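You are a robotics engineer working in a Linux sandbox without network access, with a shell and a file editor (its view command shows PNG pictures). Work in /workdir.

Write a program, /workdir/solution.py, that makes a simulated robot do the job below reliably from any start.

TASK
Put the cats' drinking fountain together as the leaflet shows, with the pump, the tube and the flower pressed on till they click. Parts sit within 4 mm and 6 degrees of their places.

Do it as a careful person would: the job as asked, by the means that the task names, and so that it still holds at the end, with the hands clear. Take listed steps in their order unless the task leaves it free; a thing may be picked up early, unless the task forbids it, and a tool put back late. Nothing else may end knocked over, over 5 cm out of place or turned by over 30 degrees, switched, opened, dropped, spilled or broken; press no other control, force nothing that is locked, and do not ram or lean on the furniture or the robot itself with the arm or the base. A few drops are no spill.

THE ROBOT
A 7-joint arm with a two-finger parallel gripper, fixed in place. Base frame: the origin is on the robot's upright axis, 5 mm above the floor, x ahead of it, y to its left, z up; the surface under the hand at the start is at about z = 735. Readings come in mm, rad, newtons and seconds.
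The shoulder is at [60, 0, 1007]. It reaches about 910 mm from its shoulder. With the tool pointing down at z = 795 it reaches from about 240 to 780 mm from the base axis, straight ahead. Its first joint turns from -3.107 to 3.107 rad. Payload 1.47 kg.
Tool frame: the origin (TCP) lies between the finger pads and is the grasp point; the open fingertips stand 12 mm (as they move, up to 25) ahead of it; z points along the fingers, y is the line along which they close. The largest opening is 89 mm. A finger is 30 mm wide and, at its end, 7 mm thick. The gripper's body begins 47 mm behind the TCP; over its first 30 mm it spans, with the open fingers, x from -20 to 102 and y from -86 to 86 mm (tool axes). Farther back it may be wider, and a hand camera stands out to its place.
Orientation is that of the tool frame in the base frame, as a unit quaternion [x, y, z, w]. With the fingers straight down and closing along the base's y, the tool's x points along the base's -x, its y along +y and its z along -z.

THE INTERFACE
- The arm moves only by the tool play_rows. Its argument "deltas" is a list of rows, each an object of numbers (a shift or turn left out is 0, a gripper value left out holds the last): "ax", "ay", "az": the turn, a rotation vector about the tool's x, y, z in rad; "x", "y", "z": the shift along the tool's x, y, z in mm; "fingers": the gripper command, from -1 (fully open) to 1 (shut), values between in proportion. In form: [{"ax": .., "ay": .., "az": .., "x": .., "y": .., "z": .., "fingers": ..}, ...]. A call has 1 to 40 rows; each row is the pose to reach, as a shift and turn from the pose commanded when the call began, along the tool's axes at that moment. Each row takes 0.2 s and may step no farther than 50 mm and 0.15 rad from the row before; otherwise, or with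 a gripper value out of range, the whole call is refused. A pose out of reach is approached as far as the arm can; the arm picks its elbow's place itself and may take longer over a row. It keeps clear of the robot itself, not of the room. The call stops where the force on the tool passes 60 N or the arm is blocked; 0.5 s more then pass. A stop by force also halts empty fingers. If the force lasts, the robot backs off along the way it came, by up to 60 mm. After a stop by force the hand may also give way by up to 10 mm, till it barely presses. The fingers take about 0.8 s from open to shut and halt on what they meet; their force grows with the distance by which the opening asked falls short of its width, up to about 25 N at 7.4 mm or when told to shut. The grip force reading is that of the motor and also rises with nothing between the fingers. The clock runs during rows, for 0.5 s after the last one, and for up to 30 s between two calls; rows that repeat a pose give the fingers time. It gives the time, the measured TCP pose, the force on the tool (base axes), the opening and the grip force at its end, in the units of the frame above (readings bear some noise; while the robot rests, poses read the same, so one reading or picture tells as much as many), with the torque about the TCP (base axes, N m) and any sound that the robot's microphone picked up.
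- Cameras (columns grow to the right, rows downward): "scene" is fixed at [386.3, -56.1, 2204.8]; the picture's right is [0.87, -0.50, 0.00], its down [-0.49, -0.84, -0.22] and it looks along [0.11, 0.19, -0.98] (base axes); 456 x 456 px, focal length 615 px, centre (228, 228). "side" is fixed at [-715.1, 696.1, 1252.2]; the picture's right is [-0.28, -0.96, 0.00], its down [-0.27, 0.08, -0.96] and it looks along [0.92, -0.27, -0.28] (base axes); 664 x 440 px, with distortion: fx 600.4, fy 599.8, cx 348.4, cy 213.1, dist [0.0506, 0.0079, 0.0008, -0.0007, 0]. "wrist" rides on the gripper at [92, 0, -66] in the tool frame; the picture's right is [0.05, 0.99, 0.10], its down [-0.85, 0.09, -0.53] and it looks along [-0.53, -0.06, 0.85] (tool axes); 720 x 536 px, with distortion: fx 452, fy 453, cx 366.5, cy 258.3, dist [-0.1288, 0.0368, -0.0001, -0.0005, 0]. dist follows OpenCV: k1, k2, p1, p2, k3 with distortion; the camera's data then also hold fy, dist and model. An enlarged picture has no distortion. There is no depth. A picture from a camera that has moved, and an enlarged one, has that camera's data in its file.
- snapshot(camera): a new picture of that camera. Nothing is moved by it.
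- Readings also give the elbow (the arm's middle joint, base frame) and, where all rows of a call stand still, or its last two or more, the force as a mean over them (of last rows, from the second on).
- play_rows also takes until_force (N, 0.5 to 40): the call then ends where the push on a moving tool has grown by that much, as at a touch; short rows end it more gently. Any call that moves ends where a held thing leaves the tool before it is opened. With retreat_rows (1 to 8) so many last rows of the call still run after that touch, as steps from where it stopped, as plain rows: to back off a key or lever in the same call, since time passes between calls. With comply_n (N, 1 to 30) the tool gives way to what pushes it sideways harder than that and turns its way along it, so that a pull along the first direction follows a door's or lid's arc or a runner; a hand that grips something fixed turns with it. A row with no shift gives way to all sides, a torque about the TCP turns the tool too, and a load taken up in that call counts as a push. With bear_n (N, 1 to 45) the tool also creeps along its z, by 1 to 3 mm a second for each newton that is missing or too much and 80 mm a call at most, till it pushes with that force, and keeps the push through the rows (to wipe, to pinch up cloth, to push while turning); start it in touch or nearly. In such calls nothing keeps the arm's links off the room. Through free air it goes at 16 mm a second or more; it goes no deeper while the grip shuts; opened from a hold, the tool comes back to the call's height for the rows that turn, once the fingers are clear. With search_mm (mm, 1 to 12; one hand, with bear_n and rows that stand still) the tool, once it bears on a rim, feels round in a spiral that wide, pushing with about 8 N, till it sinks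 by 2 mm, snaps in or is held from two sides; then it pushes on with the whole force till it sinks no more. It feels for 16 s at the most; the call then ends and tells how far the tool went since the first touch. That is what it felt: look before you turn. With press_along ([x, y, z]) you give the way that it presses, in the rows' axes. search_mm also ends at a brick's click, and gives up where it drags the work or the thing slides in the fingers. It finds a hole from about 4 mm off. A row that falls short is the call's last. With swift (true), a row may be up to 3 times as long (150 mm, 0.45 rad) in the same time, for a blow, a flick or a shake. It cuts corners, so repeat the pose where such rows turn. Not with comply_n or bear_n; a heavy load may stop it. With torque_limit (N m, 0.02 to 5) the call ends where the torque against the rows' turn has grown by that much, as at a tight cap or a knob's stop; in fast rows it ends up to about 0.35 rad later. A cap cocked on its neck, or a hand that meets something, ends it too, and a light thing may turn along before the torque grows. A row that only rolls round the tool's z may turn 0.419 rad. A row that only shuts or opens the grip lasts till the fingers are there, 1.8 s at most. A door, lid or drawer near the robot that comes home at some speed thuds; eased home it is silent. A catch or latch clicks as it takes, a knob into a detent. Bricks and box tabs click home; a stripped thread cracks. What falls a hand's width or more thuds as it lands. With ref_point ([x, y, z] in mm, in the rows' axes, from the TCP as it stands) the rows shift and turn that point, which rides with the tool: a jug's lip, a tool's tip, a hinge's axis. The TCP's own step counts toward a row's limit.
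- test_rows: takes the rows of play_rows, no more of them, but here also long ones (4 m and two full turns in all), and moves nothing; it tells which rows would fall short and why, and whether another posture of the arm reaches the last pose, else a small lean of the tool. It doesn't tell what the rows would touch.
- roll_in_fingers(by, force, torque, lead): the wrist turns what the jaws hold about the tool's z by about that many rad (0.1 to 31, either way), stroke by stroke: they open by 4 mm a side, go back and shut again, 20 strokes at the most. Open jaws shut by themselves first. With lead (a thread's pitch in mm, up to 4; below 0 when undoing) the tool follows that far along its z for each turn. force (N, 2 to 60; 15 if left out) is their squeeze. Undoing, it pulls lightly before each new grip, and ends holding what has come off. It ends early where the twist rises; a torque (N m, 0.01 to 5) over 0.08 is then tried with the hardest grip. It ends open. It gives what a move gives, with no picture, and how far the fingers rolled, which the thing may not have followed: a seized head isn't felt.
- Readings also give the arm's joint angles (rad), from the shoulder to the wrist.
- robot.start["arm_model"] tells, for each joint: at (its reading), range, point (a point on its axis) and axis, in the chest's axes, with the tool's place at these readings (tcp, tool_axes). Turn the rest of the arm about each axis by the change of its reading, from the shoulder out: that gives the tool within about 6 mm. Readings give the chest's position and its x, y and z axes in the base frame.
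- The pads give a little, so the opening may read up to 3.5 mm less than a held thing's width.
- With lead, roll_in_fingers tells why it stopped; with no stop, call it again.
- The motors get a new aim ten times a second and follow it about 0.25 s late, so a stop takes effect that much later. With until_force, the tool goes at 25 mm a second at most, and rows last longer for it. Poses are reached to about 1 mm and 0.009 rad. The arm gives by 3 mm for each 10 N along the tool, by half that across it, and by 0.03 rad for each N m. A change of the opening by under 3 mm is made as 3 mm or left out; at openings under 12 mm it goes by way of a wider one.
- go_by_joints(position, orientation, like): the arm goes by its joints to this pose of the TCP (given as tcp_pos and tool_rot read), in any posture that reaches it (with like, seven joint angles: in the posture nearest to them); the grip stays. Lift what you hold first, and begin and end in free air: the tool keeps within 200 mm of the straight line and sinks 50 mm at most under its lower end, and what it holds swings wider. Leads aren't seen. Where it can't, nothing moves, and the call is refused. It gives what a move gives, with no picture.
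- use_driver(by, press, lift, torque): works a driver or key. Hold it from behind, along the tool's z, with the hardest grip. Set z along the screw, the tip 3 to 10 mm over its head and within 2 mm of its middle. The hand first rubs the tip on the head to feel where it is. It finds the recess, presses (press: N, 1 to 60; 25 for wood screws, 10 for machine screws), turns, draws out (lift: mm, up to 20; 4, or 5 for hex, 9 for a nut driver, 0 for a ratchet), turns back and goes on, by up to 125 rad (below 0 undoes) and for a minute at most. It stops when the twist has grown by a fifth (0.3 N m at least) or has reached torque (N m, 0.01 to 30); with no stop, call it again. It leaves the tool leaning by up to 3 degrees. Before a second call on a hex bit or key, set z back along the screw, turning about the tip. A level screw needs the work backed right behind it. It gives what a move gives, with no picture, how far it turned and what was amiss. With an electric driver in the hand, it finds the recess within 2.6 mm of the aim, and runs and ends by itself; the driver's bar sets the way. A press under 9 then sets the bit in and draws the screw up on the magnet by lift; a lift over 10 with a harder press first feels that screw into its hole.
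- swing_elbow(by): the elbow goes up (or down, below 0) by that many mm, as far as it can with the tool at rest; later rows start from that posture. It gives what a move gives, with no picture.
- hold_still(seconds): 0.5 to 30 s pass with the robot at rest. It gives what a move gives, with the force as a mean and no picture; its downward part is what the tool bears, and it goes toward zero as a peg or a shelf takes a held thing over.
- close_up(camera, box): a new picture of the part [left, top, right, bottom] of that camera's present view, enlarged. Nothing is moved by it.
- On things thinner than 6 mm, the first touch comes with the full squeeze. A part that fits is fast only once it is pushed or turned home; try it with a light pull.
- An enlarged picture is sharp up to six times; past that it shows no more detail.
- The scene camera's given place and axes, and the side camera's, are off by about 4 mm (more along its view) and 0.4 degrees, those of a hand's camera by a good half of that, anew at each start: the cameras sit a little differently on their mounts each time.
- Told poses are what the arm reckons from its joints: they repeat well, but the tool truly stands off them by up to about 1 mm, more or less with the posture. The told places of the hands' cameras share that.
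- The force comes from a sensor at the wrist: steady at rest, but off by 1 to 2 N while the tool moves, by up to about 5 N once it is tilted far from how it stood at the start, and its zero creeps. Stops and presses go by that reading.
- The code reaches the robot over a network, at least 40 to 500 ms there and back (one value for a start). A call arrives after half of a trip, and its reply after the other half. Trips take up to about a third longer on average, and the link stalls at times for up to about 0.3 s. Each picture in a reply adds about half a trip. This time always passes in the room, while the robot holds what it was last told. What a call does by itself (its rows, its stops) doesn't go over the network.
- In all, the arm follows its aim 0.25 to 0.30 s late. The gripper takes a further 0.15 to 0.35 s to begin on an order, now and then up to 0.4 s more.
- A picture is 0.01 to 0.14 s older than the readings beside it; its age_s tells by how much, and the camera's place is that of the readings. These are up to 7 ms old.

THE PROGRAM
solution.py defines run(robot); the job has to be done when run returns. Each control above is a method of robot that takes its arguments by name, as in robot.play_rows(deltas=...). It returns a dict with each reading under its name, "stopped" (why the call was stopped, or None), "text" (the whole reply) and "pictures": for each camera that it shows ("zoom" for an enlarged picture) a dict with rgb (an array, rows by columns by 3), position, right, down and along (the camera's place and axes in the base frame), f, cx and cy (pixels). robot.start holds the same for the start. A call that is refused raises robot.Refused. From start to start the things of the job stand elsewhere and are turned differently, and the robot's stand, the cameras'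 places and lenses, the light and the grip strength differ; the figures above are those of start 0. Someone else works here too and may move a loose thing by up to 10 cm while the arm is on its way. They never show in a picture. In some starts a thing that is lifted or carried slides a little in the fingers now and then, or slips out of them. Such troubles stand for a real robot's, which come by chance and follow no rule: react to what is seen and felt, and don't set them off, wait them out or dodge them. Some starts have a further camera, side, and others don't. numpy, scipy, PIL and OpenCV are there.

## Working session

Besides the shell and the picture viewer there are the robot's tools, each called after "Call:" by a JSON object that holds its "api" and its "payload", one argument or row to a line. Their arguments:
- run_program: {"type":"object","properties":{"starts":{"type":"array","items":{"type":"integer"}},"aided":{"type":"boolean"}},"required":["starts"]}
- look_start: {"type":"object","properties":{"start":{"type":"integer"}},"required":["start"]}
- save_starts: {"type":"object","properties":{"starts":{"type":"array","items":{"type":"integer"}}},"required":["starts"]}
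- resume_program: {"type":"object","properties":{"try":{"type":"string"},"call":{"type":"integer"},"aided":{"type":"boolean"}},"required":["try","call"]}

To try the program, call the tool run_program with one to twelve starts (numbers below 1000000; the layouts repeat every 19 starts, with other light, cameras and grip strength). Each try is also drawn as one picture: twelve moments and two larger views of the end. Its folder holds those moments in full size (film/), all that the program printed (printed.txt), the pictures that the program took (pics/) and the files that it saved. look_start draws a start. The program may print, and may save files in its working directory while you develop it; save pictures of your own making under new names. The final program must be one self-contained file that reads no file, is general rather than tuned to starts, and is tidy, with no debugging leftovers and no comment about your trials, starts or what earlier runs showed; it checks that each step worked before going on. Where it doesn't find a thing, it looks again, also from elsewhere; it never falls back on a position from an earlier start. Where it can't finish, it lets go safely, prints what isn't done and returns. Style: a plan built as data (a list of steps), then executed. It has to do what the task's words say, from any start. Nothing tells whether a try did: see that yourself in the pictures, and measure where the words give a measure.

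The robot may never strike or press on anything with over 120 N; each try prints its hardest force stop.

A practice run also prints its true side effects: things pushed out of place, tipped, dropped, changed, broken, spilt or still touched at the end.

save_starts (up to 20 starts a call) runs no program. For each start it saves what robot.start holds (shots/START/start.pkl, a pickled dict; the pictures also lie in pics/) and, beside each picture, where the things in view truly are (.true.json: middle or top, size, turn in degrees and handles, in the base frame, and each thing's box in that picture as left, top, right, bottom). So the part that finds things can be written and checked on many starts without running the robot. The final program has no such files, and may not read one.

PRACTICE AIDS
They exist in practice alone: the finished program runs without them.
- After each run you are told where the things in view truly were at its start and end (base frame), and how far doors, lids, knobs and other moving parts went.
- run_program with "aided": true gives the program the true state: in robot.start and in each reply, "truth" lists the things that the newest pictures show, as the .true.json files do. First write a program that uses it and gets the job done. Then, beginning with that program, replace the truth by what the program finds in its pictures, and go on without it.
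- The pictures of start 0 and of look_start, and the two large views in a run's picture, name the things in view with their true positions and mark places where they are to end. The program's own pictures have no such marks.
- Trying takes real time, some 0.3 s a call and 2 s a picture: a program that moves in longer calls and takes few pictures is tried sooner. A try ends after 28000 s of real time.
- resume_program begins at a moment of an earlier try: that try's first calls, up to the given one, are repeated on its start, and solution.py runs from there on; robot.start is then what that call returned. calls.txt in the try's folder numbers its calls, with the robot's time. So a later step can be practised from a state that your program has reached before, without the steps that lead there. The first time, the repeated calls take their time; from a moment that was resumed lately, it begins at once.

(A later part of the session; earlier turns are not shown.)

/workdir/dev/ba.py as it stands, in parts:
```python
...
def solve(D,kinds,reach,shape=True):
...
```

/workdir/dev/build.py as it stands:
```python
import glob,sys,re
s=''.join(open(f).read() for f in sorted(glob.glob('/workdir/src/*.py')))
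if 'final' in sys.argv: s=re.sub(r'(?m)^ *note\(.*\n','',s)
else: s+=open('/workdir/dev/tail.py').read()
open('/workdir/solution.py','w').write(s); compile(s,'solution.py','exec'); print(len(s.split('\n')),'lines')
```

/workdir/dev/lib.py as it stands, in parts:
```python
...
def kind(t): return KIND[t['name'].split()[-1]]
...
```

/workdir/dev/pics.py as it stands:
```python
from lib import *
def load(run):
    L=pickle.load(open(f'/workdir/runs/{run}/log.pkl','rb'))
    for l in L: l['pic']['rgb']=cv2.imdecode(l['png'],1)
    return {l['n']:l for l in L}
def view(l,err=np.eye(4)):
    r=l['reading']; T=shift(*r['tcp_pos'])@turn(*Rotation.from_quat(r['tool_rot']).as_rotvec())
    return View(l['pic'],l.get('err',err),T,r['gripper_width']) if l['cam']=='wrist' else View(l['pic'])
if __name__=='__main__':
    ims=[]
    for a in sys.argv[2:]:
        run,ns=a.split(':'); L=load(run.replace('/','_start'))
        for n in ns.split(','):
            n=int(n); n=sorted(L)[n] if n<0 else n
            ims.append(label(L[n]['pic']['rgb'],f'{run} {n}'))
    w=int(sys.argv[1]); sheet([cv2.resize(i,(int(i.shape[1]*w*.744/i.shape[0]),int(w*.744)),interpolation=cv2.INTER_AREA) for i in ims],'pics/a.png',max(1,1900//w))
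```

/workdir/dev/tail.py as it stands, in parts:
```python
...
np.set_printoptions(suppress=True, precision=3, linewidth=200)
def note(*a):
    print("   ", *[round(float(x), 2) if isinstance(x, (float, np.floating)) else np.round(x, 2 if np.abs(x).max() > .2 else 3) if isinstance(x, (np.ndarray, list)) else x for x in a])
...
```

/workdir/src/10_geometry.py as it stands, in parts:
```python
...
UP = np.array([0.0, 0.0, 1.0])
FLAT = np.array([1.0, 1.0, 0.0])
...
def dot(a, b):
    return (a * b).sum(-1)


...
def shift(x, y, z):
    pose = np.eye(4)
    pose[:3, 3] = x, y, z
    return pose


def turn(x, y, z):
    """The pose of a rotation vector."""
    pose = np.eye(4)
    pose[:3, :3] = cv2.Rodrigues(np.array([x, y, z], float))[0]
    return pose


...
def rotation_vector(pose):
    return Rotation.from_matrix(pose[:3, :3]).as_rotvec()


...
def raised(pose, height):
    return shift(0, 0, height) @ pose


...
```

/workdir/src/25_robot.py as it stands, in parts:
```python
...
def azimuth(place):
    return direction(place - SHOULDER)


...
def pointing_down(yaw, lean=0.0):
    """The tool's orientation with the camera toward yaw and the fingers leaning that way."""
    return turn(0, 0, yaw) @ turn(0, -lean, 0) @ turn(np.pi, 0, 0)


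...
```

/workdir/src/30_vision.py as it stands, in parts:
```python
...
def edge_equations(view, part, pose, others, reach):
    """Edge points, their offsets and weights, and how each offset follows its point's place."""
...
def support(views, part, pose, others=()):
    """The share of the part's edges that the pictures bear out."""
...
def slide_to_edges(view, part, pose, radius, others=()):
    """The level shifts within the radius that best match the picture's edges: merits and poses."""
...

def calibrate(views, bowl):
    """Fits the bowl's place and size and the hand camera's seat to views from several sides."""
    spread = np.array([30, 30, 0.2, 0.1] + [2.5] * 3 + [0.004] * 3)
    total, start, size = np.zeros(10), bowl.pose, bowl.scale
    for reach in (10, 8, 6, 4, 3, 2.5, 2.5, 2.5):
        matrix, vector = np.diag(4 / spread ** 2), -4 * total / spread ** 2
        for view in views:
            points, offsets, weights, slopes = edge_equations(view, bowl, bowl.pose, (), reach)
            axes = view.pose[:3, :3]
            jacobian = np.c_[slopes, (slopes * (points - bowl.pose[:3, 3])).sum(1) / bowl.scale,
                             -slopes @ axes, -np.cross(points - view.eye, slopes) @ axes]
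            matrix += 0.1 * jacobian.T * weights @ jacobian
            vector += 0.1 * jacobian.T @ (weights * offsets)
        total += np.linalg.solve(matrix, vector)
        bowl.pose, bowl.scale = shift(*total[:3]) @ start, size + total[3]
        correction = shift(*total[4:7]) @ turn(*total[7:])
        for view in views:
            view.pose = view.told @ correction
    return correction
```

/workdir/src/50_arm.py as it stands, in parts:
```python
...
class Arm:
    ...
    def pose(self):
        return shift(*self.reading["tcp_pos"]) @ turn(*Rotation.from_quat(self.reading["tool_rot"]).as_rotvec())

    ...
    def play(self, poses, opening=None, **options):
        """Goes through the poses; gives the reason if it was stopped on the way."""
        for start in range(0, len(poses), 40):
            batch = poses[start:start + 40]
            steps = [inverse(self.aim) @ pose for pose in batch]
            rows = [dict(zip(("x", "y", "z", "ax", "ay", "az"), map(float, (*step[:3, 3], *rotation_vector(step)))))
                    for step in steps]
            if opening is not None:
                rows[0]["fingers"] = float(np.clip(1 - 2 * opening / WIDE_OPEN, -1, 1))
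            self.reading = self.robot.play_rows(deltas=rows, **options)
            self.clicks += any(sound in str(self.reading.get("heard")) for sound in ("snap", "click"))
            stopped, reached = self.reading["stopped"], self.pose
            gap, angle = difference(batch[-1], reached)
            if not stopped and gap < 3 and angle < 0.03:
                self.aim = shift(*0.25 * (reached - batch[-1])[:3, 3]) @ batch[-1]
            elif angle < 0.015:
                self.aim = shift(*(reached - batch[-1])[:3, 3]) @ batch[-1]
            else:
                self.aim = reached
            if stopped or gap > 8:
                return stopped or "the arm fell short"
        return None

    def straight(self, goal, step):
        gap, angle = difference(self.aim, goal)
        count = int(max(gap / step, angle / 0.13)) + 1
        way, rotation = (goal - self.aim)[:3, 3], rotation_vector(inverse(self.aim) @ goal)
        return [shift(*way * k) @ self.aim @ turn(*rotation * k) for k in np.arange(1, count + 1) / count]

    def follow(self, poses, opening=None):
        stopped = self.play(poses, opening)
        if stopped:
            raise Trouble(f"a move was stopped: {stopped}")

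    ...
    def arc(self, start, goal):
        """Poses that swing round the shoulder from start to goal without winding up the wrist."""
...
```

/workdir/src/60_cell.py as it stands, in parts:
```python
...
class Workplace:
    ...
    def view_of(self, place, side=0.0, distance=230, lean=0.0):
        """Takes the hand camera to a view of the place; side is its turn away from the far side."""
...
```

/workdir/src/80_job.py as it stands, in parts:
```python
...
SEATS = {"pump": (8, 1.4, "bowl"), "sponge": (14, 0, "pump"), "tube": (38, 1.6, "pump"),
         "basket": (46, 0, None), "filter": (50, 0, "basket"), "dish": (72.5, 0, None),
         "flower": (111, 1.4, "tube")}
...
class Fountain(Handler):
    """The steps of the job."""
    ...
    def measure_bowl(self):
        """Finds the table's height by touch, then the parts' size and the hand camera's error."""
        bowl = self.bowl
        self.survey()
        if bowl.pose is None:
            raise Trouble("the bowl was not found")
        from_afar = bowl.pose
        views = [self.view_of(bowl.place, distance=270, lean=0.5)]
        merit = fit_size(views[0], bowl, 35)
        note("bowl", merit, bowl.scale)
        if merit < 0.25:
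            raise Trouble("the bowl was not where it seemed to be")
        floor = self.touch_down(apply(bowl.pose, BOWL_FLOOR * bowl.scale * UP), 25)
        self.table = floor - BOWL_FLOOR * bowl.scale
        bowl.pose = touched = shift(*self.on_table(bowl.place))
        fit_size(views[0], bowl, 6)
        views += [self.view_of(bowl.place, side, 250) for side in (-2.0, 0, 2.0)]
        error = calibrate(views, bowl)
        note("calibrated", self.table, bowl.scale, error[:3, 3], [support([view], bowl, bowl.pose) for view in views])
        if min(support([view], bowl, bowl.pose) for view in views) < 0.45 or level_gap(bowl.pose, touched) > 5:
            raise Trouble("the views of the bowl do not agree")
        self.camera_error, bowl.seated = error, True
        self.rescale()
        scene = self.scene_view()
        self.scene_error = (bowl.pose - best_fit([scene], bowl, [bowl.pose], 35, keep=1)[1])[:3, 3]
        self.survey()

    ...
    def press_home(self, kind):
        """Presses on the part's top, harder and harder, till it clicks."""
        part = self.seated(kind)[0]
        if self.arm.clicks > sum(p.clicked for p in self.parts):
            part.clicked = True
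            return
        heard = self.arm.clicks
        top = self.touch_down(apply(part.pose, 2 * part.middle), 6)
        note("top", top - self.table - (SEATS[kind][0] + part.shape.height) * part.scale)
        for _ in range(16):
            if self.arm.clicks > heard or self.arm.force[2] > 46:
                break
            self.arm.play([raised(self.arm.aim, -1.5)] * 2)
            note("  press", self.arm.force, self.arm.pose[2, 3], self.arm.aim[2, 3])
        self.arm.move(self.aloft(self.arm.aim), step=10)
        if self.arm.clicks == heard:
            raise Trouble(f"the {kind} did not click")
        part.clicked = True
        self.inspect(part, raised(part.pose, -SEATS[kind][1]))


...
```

View /workdir/pics/a.png

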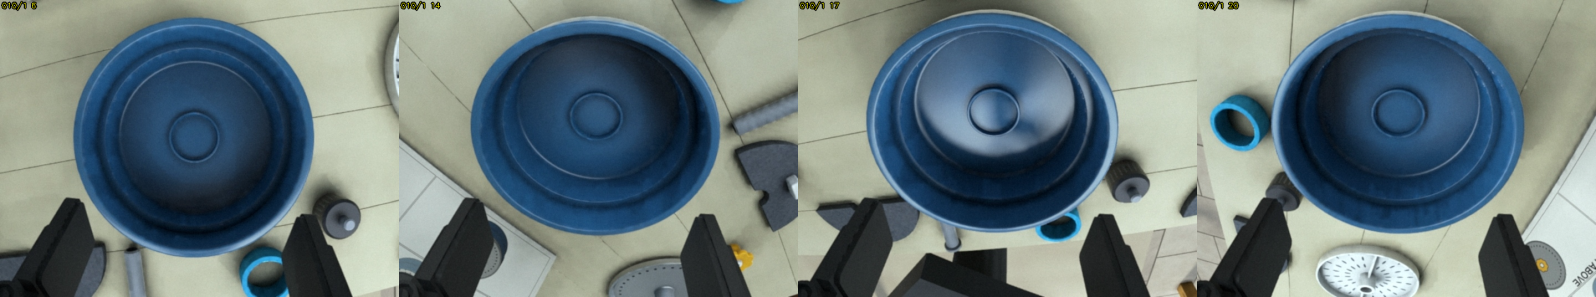

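View /workdir/runs/010_start12/film.png

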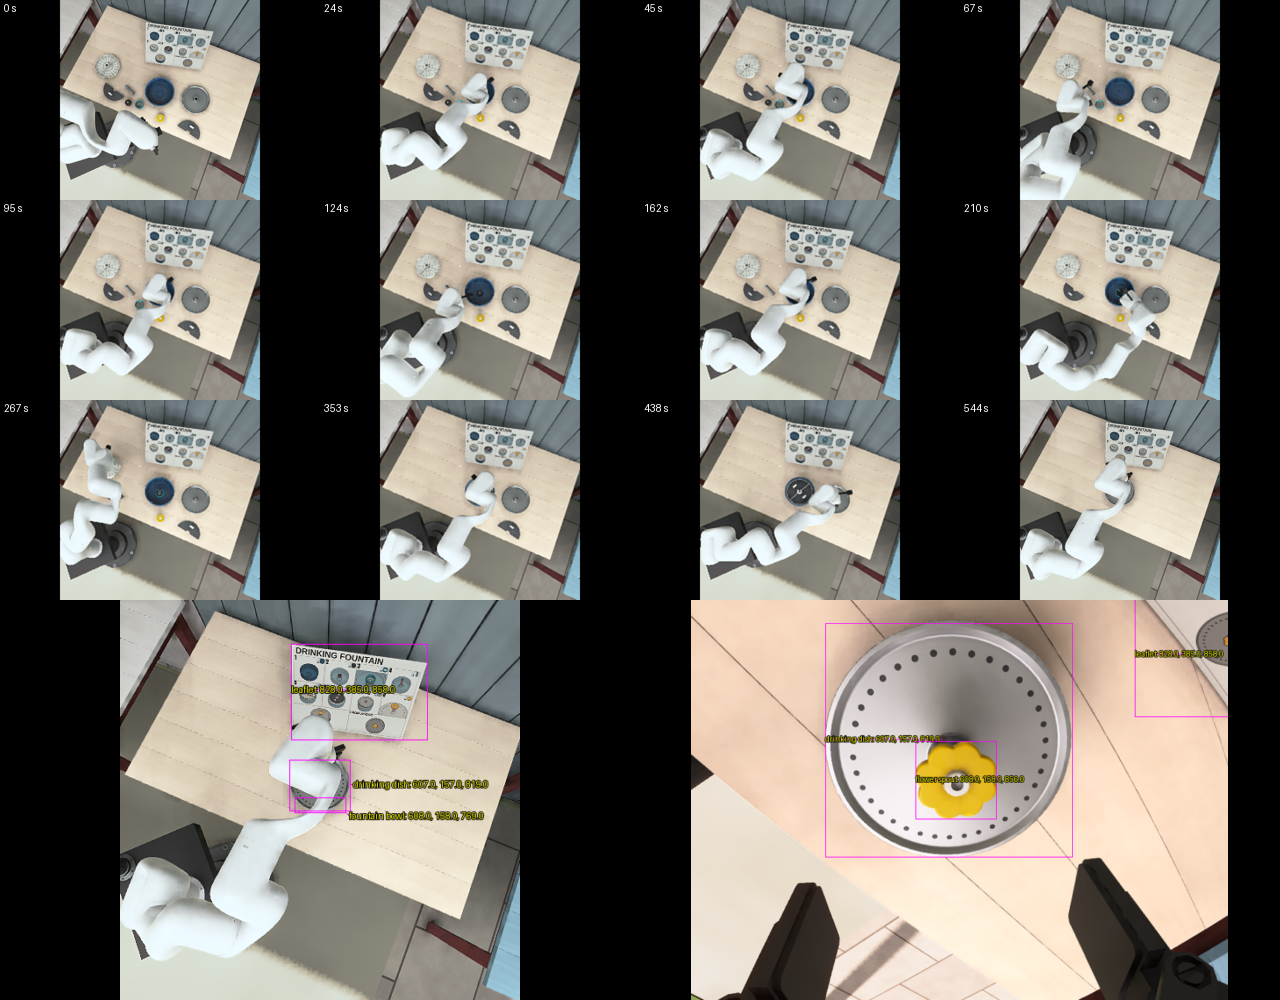

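```bash
cd /workdir && cat > dev/ed.py <<'E'
import glob
def sub(old,new,n=1):
    hits=[f for f in sorted(glob.glob('/workdir/src/*.py'))+['/workdir/dev/tail.py'] if old in open(f).read()]
    assert len(hits)==1,(hits,old)
    s=open(hits[0]).read(); assert s.count(old)==n,(s.count(old),old)
    open(hits[0],'w').write(s.replace(old,new))
def between(a,b,new):
    hits=[f for f in sorted(glob.glob('/workdir/src/*.py'))+['/workdir/dev/tail.py'] if a in open(f).read()]
    assert len(hits)==1,(hits,a)
    s=open(hits[0]).read(); assert s.count(a)==1,a; i=s.index(a); j=s.index(b,i+1) if b else len(s)
    open(hits[0],'w').write(s[:i]+new+s[j:])
E
cd dev && python3 - <<'E'
from ed import *
between("def calibrate(",None,'''def calibrate(views, bowl):
    """Fits the bowl's place and size, and the hand camera's error, to views from near and far."""
    spread = np.array([30, 30, 0.1] + [2.5] * 3 + [0.004] * 3)
    total, start, size = np.zeros(9), bowl.pose, bowl.scale
    for radius, reach in ((14, 7), (7, 6), (0, 5), (0, 4), (0, 3), (0, 2.5), (0, 2.5), (0, 2.5)):
        matrix, vector = np.diag(4 / spread ** 2), -4 * total / spread ** 2
        for view in views:
            seen = slide_to_edges(view, bowl, bowl.pose, radius)[0][1]
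            points, offsets, weights, slopes = edge_equations(view, bowl, seen, (), reach)
            axes = view.pose[:3, :3]
            jacobian = np.c_[slopes[:, :2], dot(slopes, points - seen[:3, 3]) / bowl.scale,
                             -slopes @ axes, -np.cross(points - view.eye, slopes) @ axes]
            matrix += 0.1 * jacobian.T * weights @ jacobian
            vector += 0.1 * jacobian.T @ (weights * (offsets + slopes @ (seen - bowl.pose)[:3, 3]))
        total += np.linalg.solve(matrix, vector)
        bowl.pose, bowl.scale = shift(*total[:2], 0) @ start, size + total[2]
        error = shift(*total[3:6]) @ turn(*total[6:])
        for view in views:
            view.pose = view.told @ error
    return error


''')
between("            if not stopped and gap < 3","    def straight",'''            if not stopped:
                trust = 0.25 * (gap < 3 and np.linalg.norm(self.force) < 3)
                self.aim = shift(*trust * (reached - batch[-1])[:3, 3]) @ batch[-1]
            else:
                self.aim = shift(*(reached - batch[-1])[:3, 3]) @ batch[-1] if angle < 0.015 else reached
                return stopped
        return None

''')
sub("""            rows = [dict(zip(("x", "y", "z", "ax", "ay", "az"), map(float, (*step[:3, 3], *rotation_vector(step)))))
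                    for step in steps]""","""            numbers = np.round([(*step[:3, 3], *rotation_vector(step)) for step in steps], 5)
            rows = [dict(zip(("x", "y", "z", "ax", "ay", "az"), row)) for row in numbers.tolist()]""")
sub("""        views += [self.view_of(bowl.place, side, 250) for side in (-2.0, 0, 2.0)]
""","""        for side in (0, -2.0, 2.0):
            near = shift(*bowl.place + 10 * UP) @ pointing_down(azimuth(bowl.place) + side)
            self.arm.follow(self.arm.straight(raised(self.arm.aim, (near - self.arm.aim)[2, 3]), 10))
            self.arm.follow(self.arm.arc(self.arm.aim, near))
            views.append(self.view())
        views += [self.view_of(bowl.place, side, 250) for side in (2.0, 0, -2.0)]
""")
sub("""        if min(support([view], bowl, bowl.pose) for view in views) < 0.45 or""","""        if support(views, bowl, bowl.pose) < 0.5 or""")
sub("""            self.arm.play([raised(self.arm.aim, -1.5)] * 2)""","""            self.arm.play([shift(*self.arm.force * FLAT / 8 - 2.5 * UP) @ self.arm.aim] * 2)""")
sub('"filter": (50, 0','"filter": (50.6, 0')
between("def note(*a)",None,'''_notes = open('notes.txt', 'w')
_print = print
def print(*a):
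    _print(*a, file=_notes)
    if not str(a[0]).startswith('done'): _print(*a)
def note(*a):
    _print("   ", *[round(float(x), 2) if isinstance(x, (float, np.floating)) else np.round(x, 1 if np.abs(x).max() > 1 else 2) if isinstance(x, (np.ndarray, list)) else x for x in a], file=_notes)
class _Spy:
    def __init__(s, robot):
        s._r = robot; s.start = robot.start; s.Refused = robot.Refused; s.log = []; s.last = robot.start; s.n = 0; s.heard = []; s.peak = 0
    def __getattr__(s, name):
        f = getattr(s._r, name)
        def call(**kw):
            r = f(**kw); s.n += 1
            if 'tcp_pos' in r: s.last = r; s.peak = max(s.peak, np.linalg.norm(r['wrist_force']))
            if r.get('heard'): note('#%d t%.1f HEARD' % (s.n, r['t']), r['heard']); s.heard.append(r['heard'])
            if r.get('stopped') and 'as much as was asked' not in r['stopped']: print('#%d t%.1f STOP' % (s.n, r['t']), r['stopped'][:200], r['tcp_pos'], r['gripper_width'])
            if 'joint angles' in r and abs(r['joint angles'][2]) > .7: note('#%d ELBOW' % s.n, r['joint angles'])
            for cam, pic in (r.get('pictures') or {}).items():
                s.log.append(dict(n=s.n, cam=cam, pic={k: v for k, v in pic.items() if k != 'rgb'}, png=cv2.imencode('.jpg', pic['rgb'], [1, 97])[1], reading={k: v for k, v in s.last.items() if k not in ('pictures', 'text')}, truth=r.get('truth'),
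                                  err=_job.camera_error, table=_job.table, parts=[dict(kind=p.kind, pose=p.pose, scale=p.scale, seated=p.seated) for p in _job.parts], held=_job.held if _job.load else None))
                note('#%d t%.1f pic %s' % (s.n, s.last['t'], cam))
            return r
        return call
_init = Fountain.__init__
def _new(self, robot):
    global _job
    _job = self; _init(self, robot)
Fountain.__init__ = _new
_run = run
def run(robot):
    spy = _Spy(robot); t = time.process_time()
    try: _run(spy)
    except Exception: print(traceback.format_exc()[-900:])
    print('END seated', sum(p.seated for p in _job.parts), 'heard', *spy.heard, 'peak %.0f N' % spy.peak, 'cpu', round(time.process_time() - t))
    pickle.dump(spy.log, open('log.pkl', 'wb')); _notes.close()
''')
E
cd .. && python3 dev/build.py
```

```text
1266 lines
```

Call:
{"api": "run_program", "payload": {
  "starts": [0,1,2,3,4,5,6,7,9,10],
  "aided": true
}}

```text
start 0: the program ran to its end; ended at 280 s after 156 calls; force stops 0; side effects: wf riser is still touched; picture: runs/011_start0/film.png
truly, at the start (base frame, mm): fountain bowl middle [624.0, 315.0, 774.0], turned -70.0 degrees; sponge sleeve middle [376.0, 278.0, 747.0], turned -102.0 degrees; filter basket middle [859.0, 157.0, 749.0], turned 51.0 degrees; charcoal filter middle [278.0, 358.0, 748.0], turned 140.0 degrees; charcoal filter middle [715.0, 26.0, 748.0], turned 122.0 degrees; drinking dish middle [333.0, 564.0, 751.0], turned 24.0 degrees; fountain pump middle [503.0, 499.0, 757.0], turned -42.0 degrees; riser tube middle [554.0, 93.0, 746.0], turned -113.0 degrees; flower spout middle [392.0, 422.0, 748.0], turned 73.0 degrees
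truly, at the end (base frame, mm): fountain bowl middle [624.0, 315.0, 774.0], turned -70.0 degrees; sponge sleeve middle [624.0, 315.0, 761.0], turned -102.0 degrees; filter basket middle [859.0, 157.0, 749.0], turned 51.0 degrees; charcoal filter middle [278.0, 358.0, 748.0], turned 140.0 degrees; charcoal filter middle [715.0, 26.0, 748.0], turned 122.0 degrees; drinking dish middle [333.0, 564.0, 751.0], turned 24.0 degrees; fountain pump middle [624.0, 315.0, 765.0], turned -42.0 degrees; riser tube middle [650.0, 288.0, 880.0], turned 139.0 degrees; flower spout middle [392.0, 422.0, 748.0], turned 73.0 degrees; leaflet middle [776.0, 534.0, 863.0], turned -35.0 degrees
trouble: the sponge was not where the fingers sought it
#116 t223.0 STOP stopped in row 37: the held thing left the tool; the commanded pose is now the measured one [624.5, 314.7, 799.2] 55.9
trouble: the bowl is not where it was
END seated 3 heard snap peak 24 N cpu 30

start 1: the program ran to its end; ended at 285 s after 144 calls; force stops 0; side effects: none; picture: runs/011_start1/film.png
truly, at the start (base frame, mm): fountain bowl middle [546.0, 295.0, 788.0], turned -58.0 degrees; sponge sleeve middle [461.0, 134.0, 759.0], turned 166.0 degrees; filter basket middle [796.0, 78.0, 761.0], turned -45.0 degrees; charcoal filter middle [285.0, 343.0, 760.0], turned 136.0 degrees; charcoal filter middle [659.0, -50.0, 760.0], turned -43.0 degrees; drinking dish middle [366.0, 626.0, 763.0], turned 28.0 degrees; fountain pump middle [564.0, 111.0, 770.0], turned -76.0 degrees; riser tube middle [361.0, 252.0, 758.0], turned 40.0 degrees; flower spout middle [291.0, 496.0, 761.0], turned 46.0 degrees
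truly, at the end (base frame, mm): fountain bowl middle [546.0, 295.0, 788.0], turned -58.0 degrees; sponge sleeve middle [547.0, 295.0, 774.0], turned 166.0 degrees; filter basket middle [796.0, 78.0, 761.0], turned -45.0 degrees; charcoal filter middle [285.0, 343.0, 760.0], turned 136.0 degrees; charcoal filter middle [659.0, -50.0, 760.0], turned -43.0 degrees; drinking dish middle [366.0, 626.0, 763.0], turned 28.0 degrees; fountain pump middle [546.0, 295.0, 778.0], turned -75.0 degrees; riser tube middle [361.0, 252.0, 758.0], turned 40.0 degrees; flower spout middle [291.0, 496.0, 761.0], turned 46.0 degrees
#103 t198.1 STOP stopped in row 36: the held thing left the tool; the commanded pose is now the measured one [547.5, 295.4, 812.0] 59.2
trouble: the tube was not found
trouble: the hand camera cannot get near enough
END seated 3 heard snap peak 32 N cpu 38

start 2: the program ran to its end; ended at 276 s after 139 calls; force stops 0; side effects: the hand isn't clear of wf riser; picture: runs/011_start2/film.png
truly, at the start (base frame, mm): fountain bowl middle [222.0, 624.0, 781.0], turned -5.0 degrees; sponge sleeve middle [426.0, 436.0, 754.0], turned -91.0 degrees; filter basket middle [541.0, 591.0, 756.0], turned 3.0 degrees; charcoal filter middle [-84.0, 463.0, 755.0], turned -30.0 degrees; charcoal filter middle [588.0, 415.0, 755.0], turned -145.0 degrees; drinking dish middle [-119.0, 709.0, 758.0], turned -8.0 degrees; fountain pump middle [87.0, 408.0, 764.0], turned 116.0 degrees; riser tube middle [273.0, 397.0, 753.0], turned 25.0 degrees; flower spout middle [43.0, 598.0, 756.0], turned -22.0 degrees
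truly, at the end (base frame, mm): fountain bowl middle [220.0, 627.0, 781.0], turned -5.0 degrees; sponge sleeve middle [221.0, 627.0, 768.0], turned -91.0 degrees; filter basket middle [541.0, 591.0, 756.0], turned 3.0 degrees; charcoal filter middle [-84.0, 463.0, 755.0], turned -30.0 degrees; charcoal filter middle [588.0, 415.0, 755.0], turned -145.0 degrees; drinking dish middle [-119.0, 709.0, 758.0], turned -8.0 degrees; fountain pump middle [220.0, 627.0, 772.0], turned 116.0 degrees; riser tube middle [272.0, 398.0, 753.0], turned 103.0 degrees; flower spout middle [43.0, 598.0, 756.0], turned -22.0 degrees
#88 t184.2 STOP stopped in row 1: the held thing left the tool; the commanded pose is now the measured one [425.8, 436.9, 773.6] 53.6
#136 t272.4 STOP stopped in row 4: the held thing left the tool; the commanded pose is now the measured one [299.1, 409.5, 789.2] 6.0
trouble: a move was stopped: stopped in row 4: the held thing left the tool; the commanded pose is now the measured one
END seated 3 heard snap peak 11 N cpu 27

start 3: the program ran to its end; ended at 249 s after 154 calls; force stops 0; side effects: wf sleeve is still touched; picture: runs/011_start3/film.png
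truly, at the start (base frame, mm): fountain bowl middle [602.0, 188.0, 768.0], turned -37.0 degrees; sponge sleeve middle [530.0, 50.0, 743.0], turned 16.0 degrees; filter basket middle [443.0, 523.0, 745.0], turned -19.0 degrees; charcoal filter middle [283.0, 394.0, 744.0], turned -51.0 degrees; charcoal filter middle [704.0, -127.0, 744.0], turned -52.0 degrees; drinking dish middle [816.0, 11.0, 747.0], turned 28.0 degrees; fountain pump middle [628.0, -20.0, 753.0], turned 179.0 degrees; riser tube middle [487.0, 311.0, 742.0], turned -62.0 degrees; flower spout middle [625.0, 415.0, 745.0], turned 168.0 degrees
truly, at the end (base frame, mm): fountain bowl middle [599.0, 185.0, 768.0], turned -36.0 degrees; sponge sleeve middle [607.0, 189.0, 776.0], turned 21.0 degrees; filter basket middle [443.0, 523.0, 745.0], turned -19.0 degrees; charcoal filter middle [283.0, 394.0, 744.0], turned -51.0 degrees; charcoal filter middle [704.0, -127.0, 744.0], turned -52.0 degrees; drinking dish middle [816.0, 11.0, 747.0], turned 28.0 degrees; fountain pump middle [599.0, 185.0, 760.0], turned -177.0 degrees; riser tube middle [487.0, 311.0, 742.0], turned -62.0 degrees; flower spout middle [625.0, 415.0, 745.0], turned 168.0 degrees; leaflet middle [897.0, 325.0, 863.0], turned -51.0 degrees
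trouble: the sponge did not sink into its seat
END seated 2 heard snap peak 10 N cpu 21

start 4: the program ran to its end; ended at 230 s after 140 calls; force stops 0; side effects: wf sleeve is still touched; picture: runs/011_start4/film.png
truly, at the start (base frame, mm): fountain bowl middle [418.0, 530.0, 774.0], turned -32.0 degrees; sponge sleeve middle [209.0, 459.0, 746.0], turned -99.0 degrees; filter basket middle [676.0, 534.0, 748.0], turned -74.0 degrees; charcoal filter middle [56.0, 405.0, 747.0], turned 174.0 degrees; charcoal filter middle [649.0, 342.0, 747.0], turned -6.0 degrees; drinking dish middle [56.0, 607.0, 750.0], turned 86.0 degrees; fountain pump middle [373.0, 350.0, 756.0], turned -103.0 degrees; riser tube middle [238.0, 610.0, 745.0], turned 165.0 degrees; flower spout middle [528.0, 352.0, 748.0], turned 136.0 degrees
truly, at the end (base frame, mm): fountain bowl middle [418.0, 525.0, 774.0], turned -32.0 degrees; sponge sleeve middle [418.0, 525.0, 766.0], turned -100.0 degrees; filter basket middle [676.0, 534.0, 748.0], turned -74.0 degrees; charcoal filter middle [56.0, 405.0, 747.0], turned 174.0 degrees; charcoal filter middle [649.0, 342.0, 747.0], turned -6.0 degrees; drinking dish middle [56.0, 607.0, 750.0], turned 86.0 degrees; fountain pump middle [418.0, 525.0, 765.0], turned -107.0 degrees; riser tube middle [238.0, 610.0, 745.0], turned 165.0 degrees; flower spout middle [528.0, 352.0, 748.0], turned 136.0 degrees; leaflet middle [486.0, 811.0, 873.0], turned 2.0 degrees
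#74 t148.9 STOP stopped in row 1: the held thing left the tool; the commanded pose is now the measured one [209.2, 459.4, 765.7] 56.5
trouble: the sponge did not sink into its seat
END seated 2 heard snap peak 2 N cpu 20

start 5: the program ran to its end; ended at 291 s after 164 calls; force stops 0; side effects: the hand isn't clear of wf sleeve; picture: runs/011_start5/film.png
truly, at the start (base frame, mm): fountain bowl middle [621.0, 348.0, 770.0], turned -45.0 degrees; sponge sleeve middle [466.0, 292.0, 744.0], turned 177.0 degrees; filter basket middle [460.0, 611.0, 746.0], turned 57.0 degrees; charcoal filter middle [251.0, 539.0, 745.0], turned 103.0 degrees; charcoal filter middle [677.0, 100.0, 745.0], turned -24.0 degrees; drinking dish middle [875.0, 233.0, 748.0], turned 39.0 degrees; fountain pump middle [392.0, 390.0, 753.0], turned 170.0 degrees; riser tube middle [429.0, 467.0, 742.0], turned -54.0 degrees; flower spout middle [548.0, 146.0, 745.0], turned -27.0 degrees
truly, at the end (base frame, mm): fountain bowl middle [620.0, 347.0, 770.0], turned -45.0 degrees; sponge sleeve middle [620.0, 341.0, 770.0], turned -171.0 degrees; filter basket middle [460.0, 611.0, 746.0], turned 57.0 degrees; charcoal filter middle [251.0, 539.0, 745.0], turned 103.0 degrees; charcoal filter middle [677.0, 100.0, 745.0], turned -24.0 degrees; drinking dish middle [875.0, 233.0, 748.0], turned 39.0 degrees; fountain pump middle [620.0, 347.0, 761.0], turned 170.0 degrees; riser tube middle [429.0, 467.0, 742.0], turned -54.0 degrees; flower spout middle [548.0, 146.0, 745.0], turned -27.0 degrees; leaflet middle [890.0, 520.0, 855.0], turned -38.0 degrees
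#106 t218.7 STOP stopped in row 31: the held thing left the tool; the commanded pose is now the measured one [618.8, 345.7, 806.0] 52.8
trouble: the sponge did not sink into its seat
END seated 2 heard snap peak 41 N cpu 21

start 6: the program ran to its end; ended at 238 s after 133 calls; force stops 0; side effects: none; picture: runs/011_start6/film.png
truly, at the start (base frame, mm): fountain bowl middle [564.0, 184.0, 790.0], turned -63.0 degrees; sponge sleeve middle [489.0, 25.0, 761.0], turned 154.0 degrees; filter basket middle [412.0, 548.0, 763.0], turned 109.0 degrees; charcoal filter middle [185.0, 379.0, 762.0], turned -67.0 degrees; charcoal filter middle [611.0, -150.0, 762.0], turned -43.0 degrees; drinking dish middle [767.0, 15.0, 765.0], turned 29.0 degrees; fountain pump middle [346.0, 280.0, 771.0], turned 65.0 degrees; riser tube middle [297.0, 187.0, 759.0], turned -147.0 degrees; flower spout middle [346.0, 127.0, 762.0], turned 69.0 degrees
truly, at the end (base frame, mm): fountain bowl middle [564.0, 184.0, 790.0], turned -64.0 degrees; sponge sleeve middle [564.0, 184.0, 776.0], turned 160.0 degrees; filter basket middle [412.0, 548.0, 763.0], turned 109.0 degrees; charcoal filter middle [185.0, 379.0, 762.0], turned -67.0 degrees; charcoal filter middle [611.0, -150.0, 762.0], turned -43.0 degrees; drinking dish middle [767.0, 15.0, 765.0], turned 29.0 degrees; fountain pump middle [564.0, 184.0, 780.0], turned 70.0 degrees; riser tube middle [297.0, 187.0, 759.0], turned -147.0 degrees; flower spout middle [346.0, 127.0, 762.0], turned 69.0 degrees
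#111 t208.0 STOP stopped in row 37: the held thing left the tool; the commanded pose is now the measured one [564.1, 183.0, 817.0] 61.9
trouble: no way to take the tube
trouble: no way to take the tube
END seated 3 heard snap peak 36 N cpu 24

start 7: the program ran to its end; ended at 186 s after 101 calls; force stops 0; side effects: none; picture: runs/011_start7/film.png
truly, at the start (base frame, mm): fountain bowl middle [640.0, 315.0, 790.0], turned -41.0 degrees; sponge sleeve middle [543.0, 177.0, 761.0], turned 61.0 degrees; filter basket middle [421.0, 610.0, 763.0], turned -177.0 degrees; charcoal filter middle [317.0, 404.0, 762.0], turned 147.0 degrees; charcoal filter middle [751.0, -25.0, 762.0], turned -31.0 degrees; drinking dish middle [858.0, 98.0, 765.0], turned 52.0 degrees; fountain pump middle [445.0, 251.0, 771.0], turned 144.0 degrees; riser tube middle [492.0, 423.0, 759.0], turned -65.0 degrees; flower spout middle [598.0, 105.0, 762.0], turned 0.0 degrees
truly, at the end (base frame, mm): fountain bowl middle [640.0, 315.0, 790.0], turned -41.0 degrees; sponge sleeve middle [547.0, 172.0, 761.0], turned 59.0 degrees; filter basket middle [421.0, 610.0, 763.0], turned -177.0 degrees; charcoal filter middle [317.0, 404.0, 762.0], turned 147.0 degrees; charcoal filter middle [751.0, -25.0, 762.0], turned -31.0 degrees; drinking dish middle [858.0, 98.0, 765.0], turned 52.0 degrees; fountain pump middle [640.0, 315.0, 780.0], turned 143.0 degrees; riser tube middle [492.0, 423.0, 759.0], turned -65.0 degrees; flower spout middle [598.0, 105.0, 762.0], turned 0.0 degrees; leaflet middle [840.0, 488.0, 880.0], turned -47.0 degrees
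#98 t183.1 STOP stopped in row 4: the held thing left the tool; the commanded pose is now the measured one [543.2, 177.3, 866.3] 58.4
trouble: a move was stopped: stopped in row 4: the held thing left the tool; the commanded pose is now the measured one
END seated 2 heard snap peak 28 N cpu 20

start 9: the program ran to its end; ended at 359 s after 192 calls; force stops 0; side effects: none; picture: runs/011_start9/film.png
truly, at the start (base frame, mm): fountain bowl middle [642.0, 214.0, 782.0], turned 52.0 degrees; sponge sleeve middle [570.0, -16.0, 755.0], turned 109.0 degrees; filter basket middle [478.0, 534.0, 757.0], turned -134.0 degrees; charcoal filter middle [372.0, 277.0, 756.0], turned -9.0 degrees; charcoal filter middle [758.0, -164.0, 756.0], turned 177.0 degrees; drinking dish middle [855.0, 30.0, 759.0], turned 73.0 degrees; fountain pump middle [513.0, 48.0, 765.0], turned 116.0 degrees; riser tube middle [572.0, 436.0, 754.0], turned 88.0 degrees; flower spout middle [399.0, 137.0, 757.0], turned 94.0 degrees
truly, at the end (base frame, mm): fountain bowl middle [633.0, 217.0, 782.0], turned 52.0 degrees; sponge sleeve middle [640.0, 217.0, 781.0], turned 105.0 degrees; filter basket middle [478.0, 534.0, 757.0], turned -134.0 degrees; charcoal filter middle [372.0, 277.0, 756.0], turned -9.0 degrees; charcoal filter middle [758.0, -164.0, 756.0], turned 177.0 degrees; drinking dish middle [855.0, 30.0, 759.0], turned 73.0 degrees; fountain pump middle [633.0, 217.0, 773.0], turned 121.0 degrees; riser tube middle [572.0, 436.0, 754.0], turned 88.0 degrees; flower spout middle [399.0, 137.0, 757.0], turned 94.0 degrees; leaflet middle [903.0, 333.0, 883.0], turned -45.0 degrees
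trouble: the pump was not where the fingers sought it
#120 t229.9 STOP stopped in row 40: the held thing left the tool; the commanded pose is now the measured one [639.6, 215.0, 799.5] 54.3
trouble: the sponge does not sit right
trouble: the sponge was not where the fingers sought it
END seated 2 heard snap peak 37 N cpu 46

start 10: the program ran to its end; ended at 500 s after 241 calls; force stops 0; side effects: none; picture: runs/011_start10/film.png
truly, at the start (base frame, mm): fountain bowl middle [544.0, 265.0, 774.0], turned -35.0 degrees; sponge sleeve middle [517.0, 70.0, 745.0], turned 15.0 degrees; filter basket middle [257.0, 631.0, 747.0], turned -29.0 degrees; charcoal filter middle [176.0, 395.0, 746.0], turned -9.0 degrees; charcoal filter middle [760.0, -26.0, 746.0], turned -55.0 degrees; drinking dish middle [867.0, 206.0, 749.0], turned 160.0 degrees; fountain pump middle [440.0, 162.0, 755.0], turned -160.0 degrees; riser tube middle [347.0, 363.0, 743.0], turned 36.0 degrees; flower spout middle [288.0, 212.0, 746.0], turned -19.0 degrees
truly, at the end (base frame, mm): fountain bowl middle [544.0, 265.0, 774.0], turned -35.0 degrees; sponge sleeve middle [544.0, 264.0, 760.0], turned 13.0 degrees; filter basket middle [543.0, 265.0, 796.0], turned 14.0 degrees; charcoal filter middle [531.0, 311.0, 800.0], turned 14.0 degrees; charcoal filter middle [743.0, 10.0, 746.0], turned -54.0 degrees; drinking dish middle [867.0, 206.0, 749.0], turned 160.0 degrees; fountain pump middle [544.0, 265.0, 764.0], turned -161.0 degrees; riser tube middle [544.0, 265.0, 819.0], turned -59.0 degrees; flower spout middle [288.0, 212.0, 746.0], turned -19.0 degrees
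trouble: the sponge was not where the fingers sought it
#238 t496.7 STOP stopped in row 4: the held thing left the tool; the commanded pose is now the measured one [726.9, 48.8, 929.9] 18.0
trouble: a move was stopped: stopped in row 4: the held thing left the tool; the commanded pose is now the measured one
END seated 6 heard snap snap thud peak 21 N cpu 46
```

```bash
cd /workdir && for i in 0 1 2 3 4 5 6 7 9 10; do echo "== $i"; grep -h "calibrated\|gripped sponge\|ELBOW" runs/011_start$i/notes.txt | head -4; done; cat > dev/t3.py <<'E'
from pics import *
for d in sorted(glob.glob('runs/%s_*'%sys.argv[1])):
    L=load(d[5:]); TT=list(L.values())[0]['truth']; l=list(L.values())[-1]
    tb=[t for t in TT if kind(t)=='bowl'][0]; Z=np.mean([t['centre'][2]-t['size'][2]/2 for t in TT if t['tilt']==0 and kind(t)!='leaflet']); s=tb['size'][0]/194.6
    print(d[5:],'table err %.2f scale err %.4f s %.3f'%(l['table']-Z,l['parts'][0]['scale']/s-1,s))
E
python3 dev/t3.py 011; grep -v "pic " runs/011_start3/notes.txt | head -34
```

```text
== 0
    calibrated 734.4 1.0 [-1.2 -1.8 -0.6] [0.96 0.93 0.85 0.91 0.76 0.7  0.89]
    #31 ELBOW [-0.2 -0.6 -0.7  2.3 -0.4  1.3  0.4]
    #34 ELBOW [-0.2 -0.6 -0.7  2.3 -0.4  1.3  0.4]
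    gripped sponge 55.1 58.29 1.3
== 1
    calibrated 745.86 1.06 [-3.  -2.3  1.8] [0.88 0.9  0.81 0.76 0.7  0.87 0.89]
    gripped sponge 58.8 61.45 1.8
== 2
    calibrated 742.52 0.97 [-2.6 -0.5 -1.1] [0.89 0.75 0.85 0.85 0.72 0.77 0.89]
    #31 ELBOW [ 0.6 -0.7 -0.8  2.3 -0.5  1.4  0.5]
    #34 ELBOW [ 0.6 -0.7 -0.8  2.3 -0.5  1.4  0.5]
    gripped sponge 53.6 56.42 1.3
== 3
    calibrated 732.24 0.93 [-1.3 -1.3 -3. ] [0.92 0.68 0.65 0.63 0.88 0.89 0.87]
    gripped sponge 50.8 53.75 3.0
== 4
    calibrated 734.2 1.02 [-0.7 -1.5 -3.7] [0.56 0.84 0.54 0.82 0.76 0.77 0.68]
    gripped sponge 56.5 59.17 1.2
== 5
    calibrated 732.06 0.97 [-3.   0.7  0.2] [0.94 0.82 0.68 0.89 0.86 0.76 0.88]
    gripped sponge 53.2 56.34 1.0
== 6
    calibrated 747.76 1.07 [ 0.2  1.6 -1.9] [0.94 0.95 0.81 0.71 0.79 0.77 0.94]
    #40 ELBOW [-0.2 -0.7 -0.7  2.4 -0.4  1.3  0.4]
    #43 ELBOW [-0.2 -0.7 -0.7  2.4 -0.4  1.3  0.4]
    gripped sponge 59.5 62.25 1.5
== 7
    #1 ELBOW [ 1.4 -1.  -0.8  2.2 -0.7  1.8 -2.4]
    #2 ELBOW [-0.  -0.7 -0.8  2.3 -0.5  1.4  0.5]
    #4 ELBOW [-0.  -0.7 -0.8  2.3 -0.5  1.4  0.5]
    #16 ELBOW [ 1.   1.  -0.8  1.3  0.7  1.1  1.7]
== 9
    calibrated 743.52 0.97 [-1.4 -0.3 -2.1] [0.97 0.72 0.82 0.86 0.86 0.92 0.87]
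    #31 ELBOW [-0.2 -0.7 -0.8  2.3 -0.5  1.4  0.5]
    #34 ELBOW [-0.2 -0.7 -0.8  2.3 -0.5  1.4  0.5]
    #48 ELBOW [-0.2 -0.7 -0.8  2.3 -0.5  1.4  0.5]
== 10
    calibrated 732.22 1.07 [-3.3  1.1  0.9] [0.85 0.86 0.75 0.89 0.9  0.84 0.93]
    gripped sponge 59.8 61.82 1.9
011_start0 table err -0.47 scale err -0.0022 s 1.007
011_start1 table err -0.39 scale err 0.0009 s 1.059
011_start10 table err 0.35 scale err -0.0075 s 1.074
011_start2 table err -0.10 scale err -0.0036 s 0.976
011_start3 table err 0.18 scale err -0.0037 s 0.930
011_start4 table err 0.58 scale err -0.0074 s 1.028
011_start5 table err -0.19 scale err 0.0002 s 0.971
011_start6 table err 0.01 scale err -0.0055 s 1.079
011_start7 table err -0.21 scale err -0.0036 s 1.069
011_start9 table err -0.10 scale err -0.0040 s 0.971
    bowl 0.76 0.9
    calibrated 732.24 0.93 [-1.3 -1.3 -3. ] [0.92 0.68 0.65 0.63 0.88 0.89 0.87]
done: find the parts and measure the bowl
    grip pump [-0.   0.  36.3] lean 0.0 0.0
    confirm pump 0.91 [-0.14 -1.    0.  ]
    confirm pump 0.79 [ 0.63 -0.26  0.  ]
    gripped pump 40.9 40.77 28.2
    at grip 0.88 [-0.22 -0.63  0.  ]
    in hand 0.92 0.44 [-0.73  0.75 -0.23] [0.   0.01 0.  ]
    guide bowl 0.81 [-0.22  0.35  0.  ] [0. 0. 0.]
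    lowered pump [0. 0. 0.] True [ 0.4 -0.4  1.2] [-0.3  0.2  0.7] 0
    inspect pump 0.84 [-0.03  0.12  0.66] 0.01
done: set the pump in the bowl
    top 1.21
      press [-0.8 -0.1  3.8] 805.8 803.4
      press [-1.4 -0.7  7.7] 805.6 800.9
    #69 t140.5 HEARD snap
      press [-0.6 -0.1  9.5] 804.7 798.4
    inspect pump 0.86 [1.4 0.1 0.6] 0.0
done: press the pump till it clicks
    grip sponge [-0.   0.  30.8] lean 0.0 0.0
    confirm sponge 0.98 [ 0.01 -0.22  0.  ]
    confirm sponge 0.96 [0.41 0.17 0.  ]
    gripped sponge 50.8 53.75 3.0
    at grip 0.7 [ 0.8 -1.2  0. ]
    in hand 0.65 0.53 [-3.5 -0.6 -3.5] [ 0.01  0.01 -0.  ]
    guide pump 0.78 [-0.62  0.35  0.  ] [0. 0. 0.]
    lowered sponge [0. 0. 0.] True [ 0.5 -0.3 14.1] [0.1 0.2 0.2] 1
    lowered sponge [1.3 0.  0. ] True [ 1.2 -0.1  8.1] [0.1 0.1 0.5] 1
    lowered sponge [0.7 1.1 0. ] True [1.4 1.8 7.7] [0.5 0.1 0.6] 1
    lowered sponge [-0.6  1.1  0. ] True [-0.6  0.5  7.8] [ 0.1 -0.1  1.1] 1
    lowered sponge [-1.3  0.   0. ] True [-1.2  0.4  7.8] [0.3 0.3 0.6] 1
    lowered sponge [-0.7 -1.1  0. ] True [-1.1 -1.2  7.9] [0.3 0.8 0.3] 1
    lowered sponge [ 0.7 -1.1  0. ] True [ 1.9 -0.8  8.2] [0.8 0.8 0.6] 1
```

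```bash
cd /workdir && for i in 0 9 10; do echo == $i; grep -B4 "^trouble" runs/011_start$i/notes.txt | cut -c1-150; done; echo; tail -22 runs/011_start1/notes.txt | cut -c1-100; grep -A4 "gripped sponge" runs/011_start3/notes.txt; grep -h "lowered sponge" runs/011_start4/notes.txt | head -5
```

```text
== 0
    #86 t167.2 pic wrist
    confirm sponge 0.98 [ 0.25 -0.02  0.  ]
    #89 t171.9 pic wrist
    confirm sponge 0.02 [3.3 1.1 0. ]
trouble: the sponge was not where the fingers sought it
--
    at grip 0.89 [0.03 0.16 0.  ]
    #153 t277.0 pic wrist
    in hand 0.93 0.62 [ 4.  -2.7  0.1] [-0.05 -0.08  0.  ]
    guide pump 0.0 [0. 0. 0.] [0. 0. 0.]
trouble: the bowl is not where it was
== 9
    #39 t86.0 pic wrist
    confirm pump 0.9 [0.11 0.12 0.  ]
    #42 t91.0 pic wrist
    confirm pump 0.0 [3.9 4.3 0. ]
trouble: the pump was not where the fingers sought it
--
    lowered sponge [-2.3  1.3  0. ] True [-2.2  2.2  1.8] [0.1 0.  0.6] 1
    #161 t277.0 pic wrist
    #164 t283.4 pic wrist
    inspect sponge 0.45 [-2.4  3.9  2.1] 0.03
trouble: the sponge does not sit right
--
    #190 ELBOW [ 1.5  0.7 -0.7  1.8 -0.8  1.   2.2]
    #191 t357.4 pic wrist
    confirm sponge 0.32 [ 3.5 -1.5  0. ]
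    #192 ELBOW [ 1.5  0.7 -0.7  1.8 -0.8  1.   2.2]
trouble: the sponge was not where the fingers sought it
== 10
    #68 t143.5 pic wrist
    confirm sponge 0.99 [-0.14 -0.02  0.  ]
    #71 t148.8 pic wrist
    confirm sponge 0.03 [-3.1 -5.2  0. ]
trouble: the sponge was not where the fingers sought it
--
    #235 t491.2 pic wrist
    at grip 0.57 [-0.04  0.34  0.  ]
    #238 t496.7 HEARD thud
#238 t496.7 STOP stopped in row 4: the held thing left the tool; the commanded pose is now the measured one [726.9, 48.8, 929.9] 18.0
trouble: a move was stopped: stopped in row 4: the held thing left the tool; the commanded pose is now the measured one

    in hand 0.76 0.64 [-0.3  1.6 -1.1] [0.01 0.   0.  ]
    guide pump 0.8 [0.2  0.23 0.  ] [-0.   -0.   -0.01]
#103 t198.1 STOP stopped in row 36: the held thing left the tool; the commanded pose is now the meas
    lowered sponge [0. 0. 0.] True [ 0.1 -0.5 18. ] [0.4 0.3 0.1] 1
    lowered sponge [1.3 0.  0. ] True [ 0.9  0.8 19.8] [ 0.5  0.1 -0.3] 1
    lowered sponge [0.7 1.1 0. ] True [ 0.8  1.  18.6] [0.3 0.3 0.2] 1
    lowered sponge [-0.6  1.1  0. ] True [-0.6  1.1 -1.5] [0.6 0.1 0. ] 1
    #117 t216.1 pic wrist
    #120 t222.5 pic wrist
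    inspect sponge 0.96 [0.28 0.31 0.16] 0.01
done: slip the sponge over the pump
    #123 t226.9 pic wrist
    #126 t233.3 pic scene
    #129 t242.6 pic wrist
    #132 t249.3 pic scene
    #135 t260.6 pic wrist
    #138 t268.0 pic scene
    #141 t278.0 pic wrist
trouble: the tube was not found
    #144 t284.8 pic scene
trouble: the hand camera cannot get near enough
END seated 3 heard snap peak 32 N cpu 38
    gripped sponge 50.8 53.75 3.0
    #89 t172.1 pic wrist
    at grip 0.7 [ 0.8 -1.2  0. ]
    #93 t176.9 pic wrist
    in hand 0.65 0.53 [-3.5 -0.6 -3.5] [ 0.01  0.01 -0.  ]
    lowered sponge [0. 0. 0.] True [ 0.3  0.1 29.4] [-0.2  0.   0.2] 1
    lowered sponge [1.3 0.  0. ] True [ 1.4  0.3 14.8] [ 0.8  0.7 -0.2] 1
    lowered sponge [0.7 1.1 0. ] True [ 0.8  1.  12.2] [1.2 0.3 0.2] 1
    lowered sponge [-0.6  1.1  0. ] True [-1.4  0.8 11. ] [ 0.4 -0.1 -0.3] 1
    lowered sponge [-1.3  0.   0. ] True [-1.1  0.8 10.5] [-0.2  0.5  0.2] 1
```

```bash
cd /workdir && python3 dev/pics.py 375 011/0:86,89,153 011/9:42 011/3:89,93 011/1:123,129,135 011/10:71
```

```text
(no output)
```

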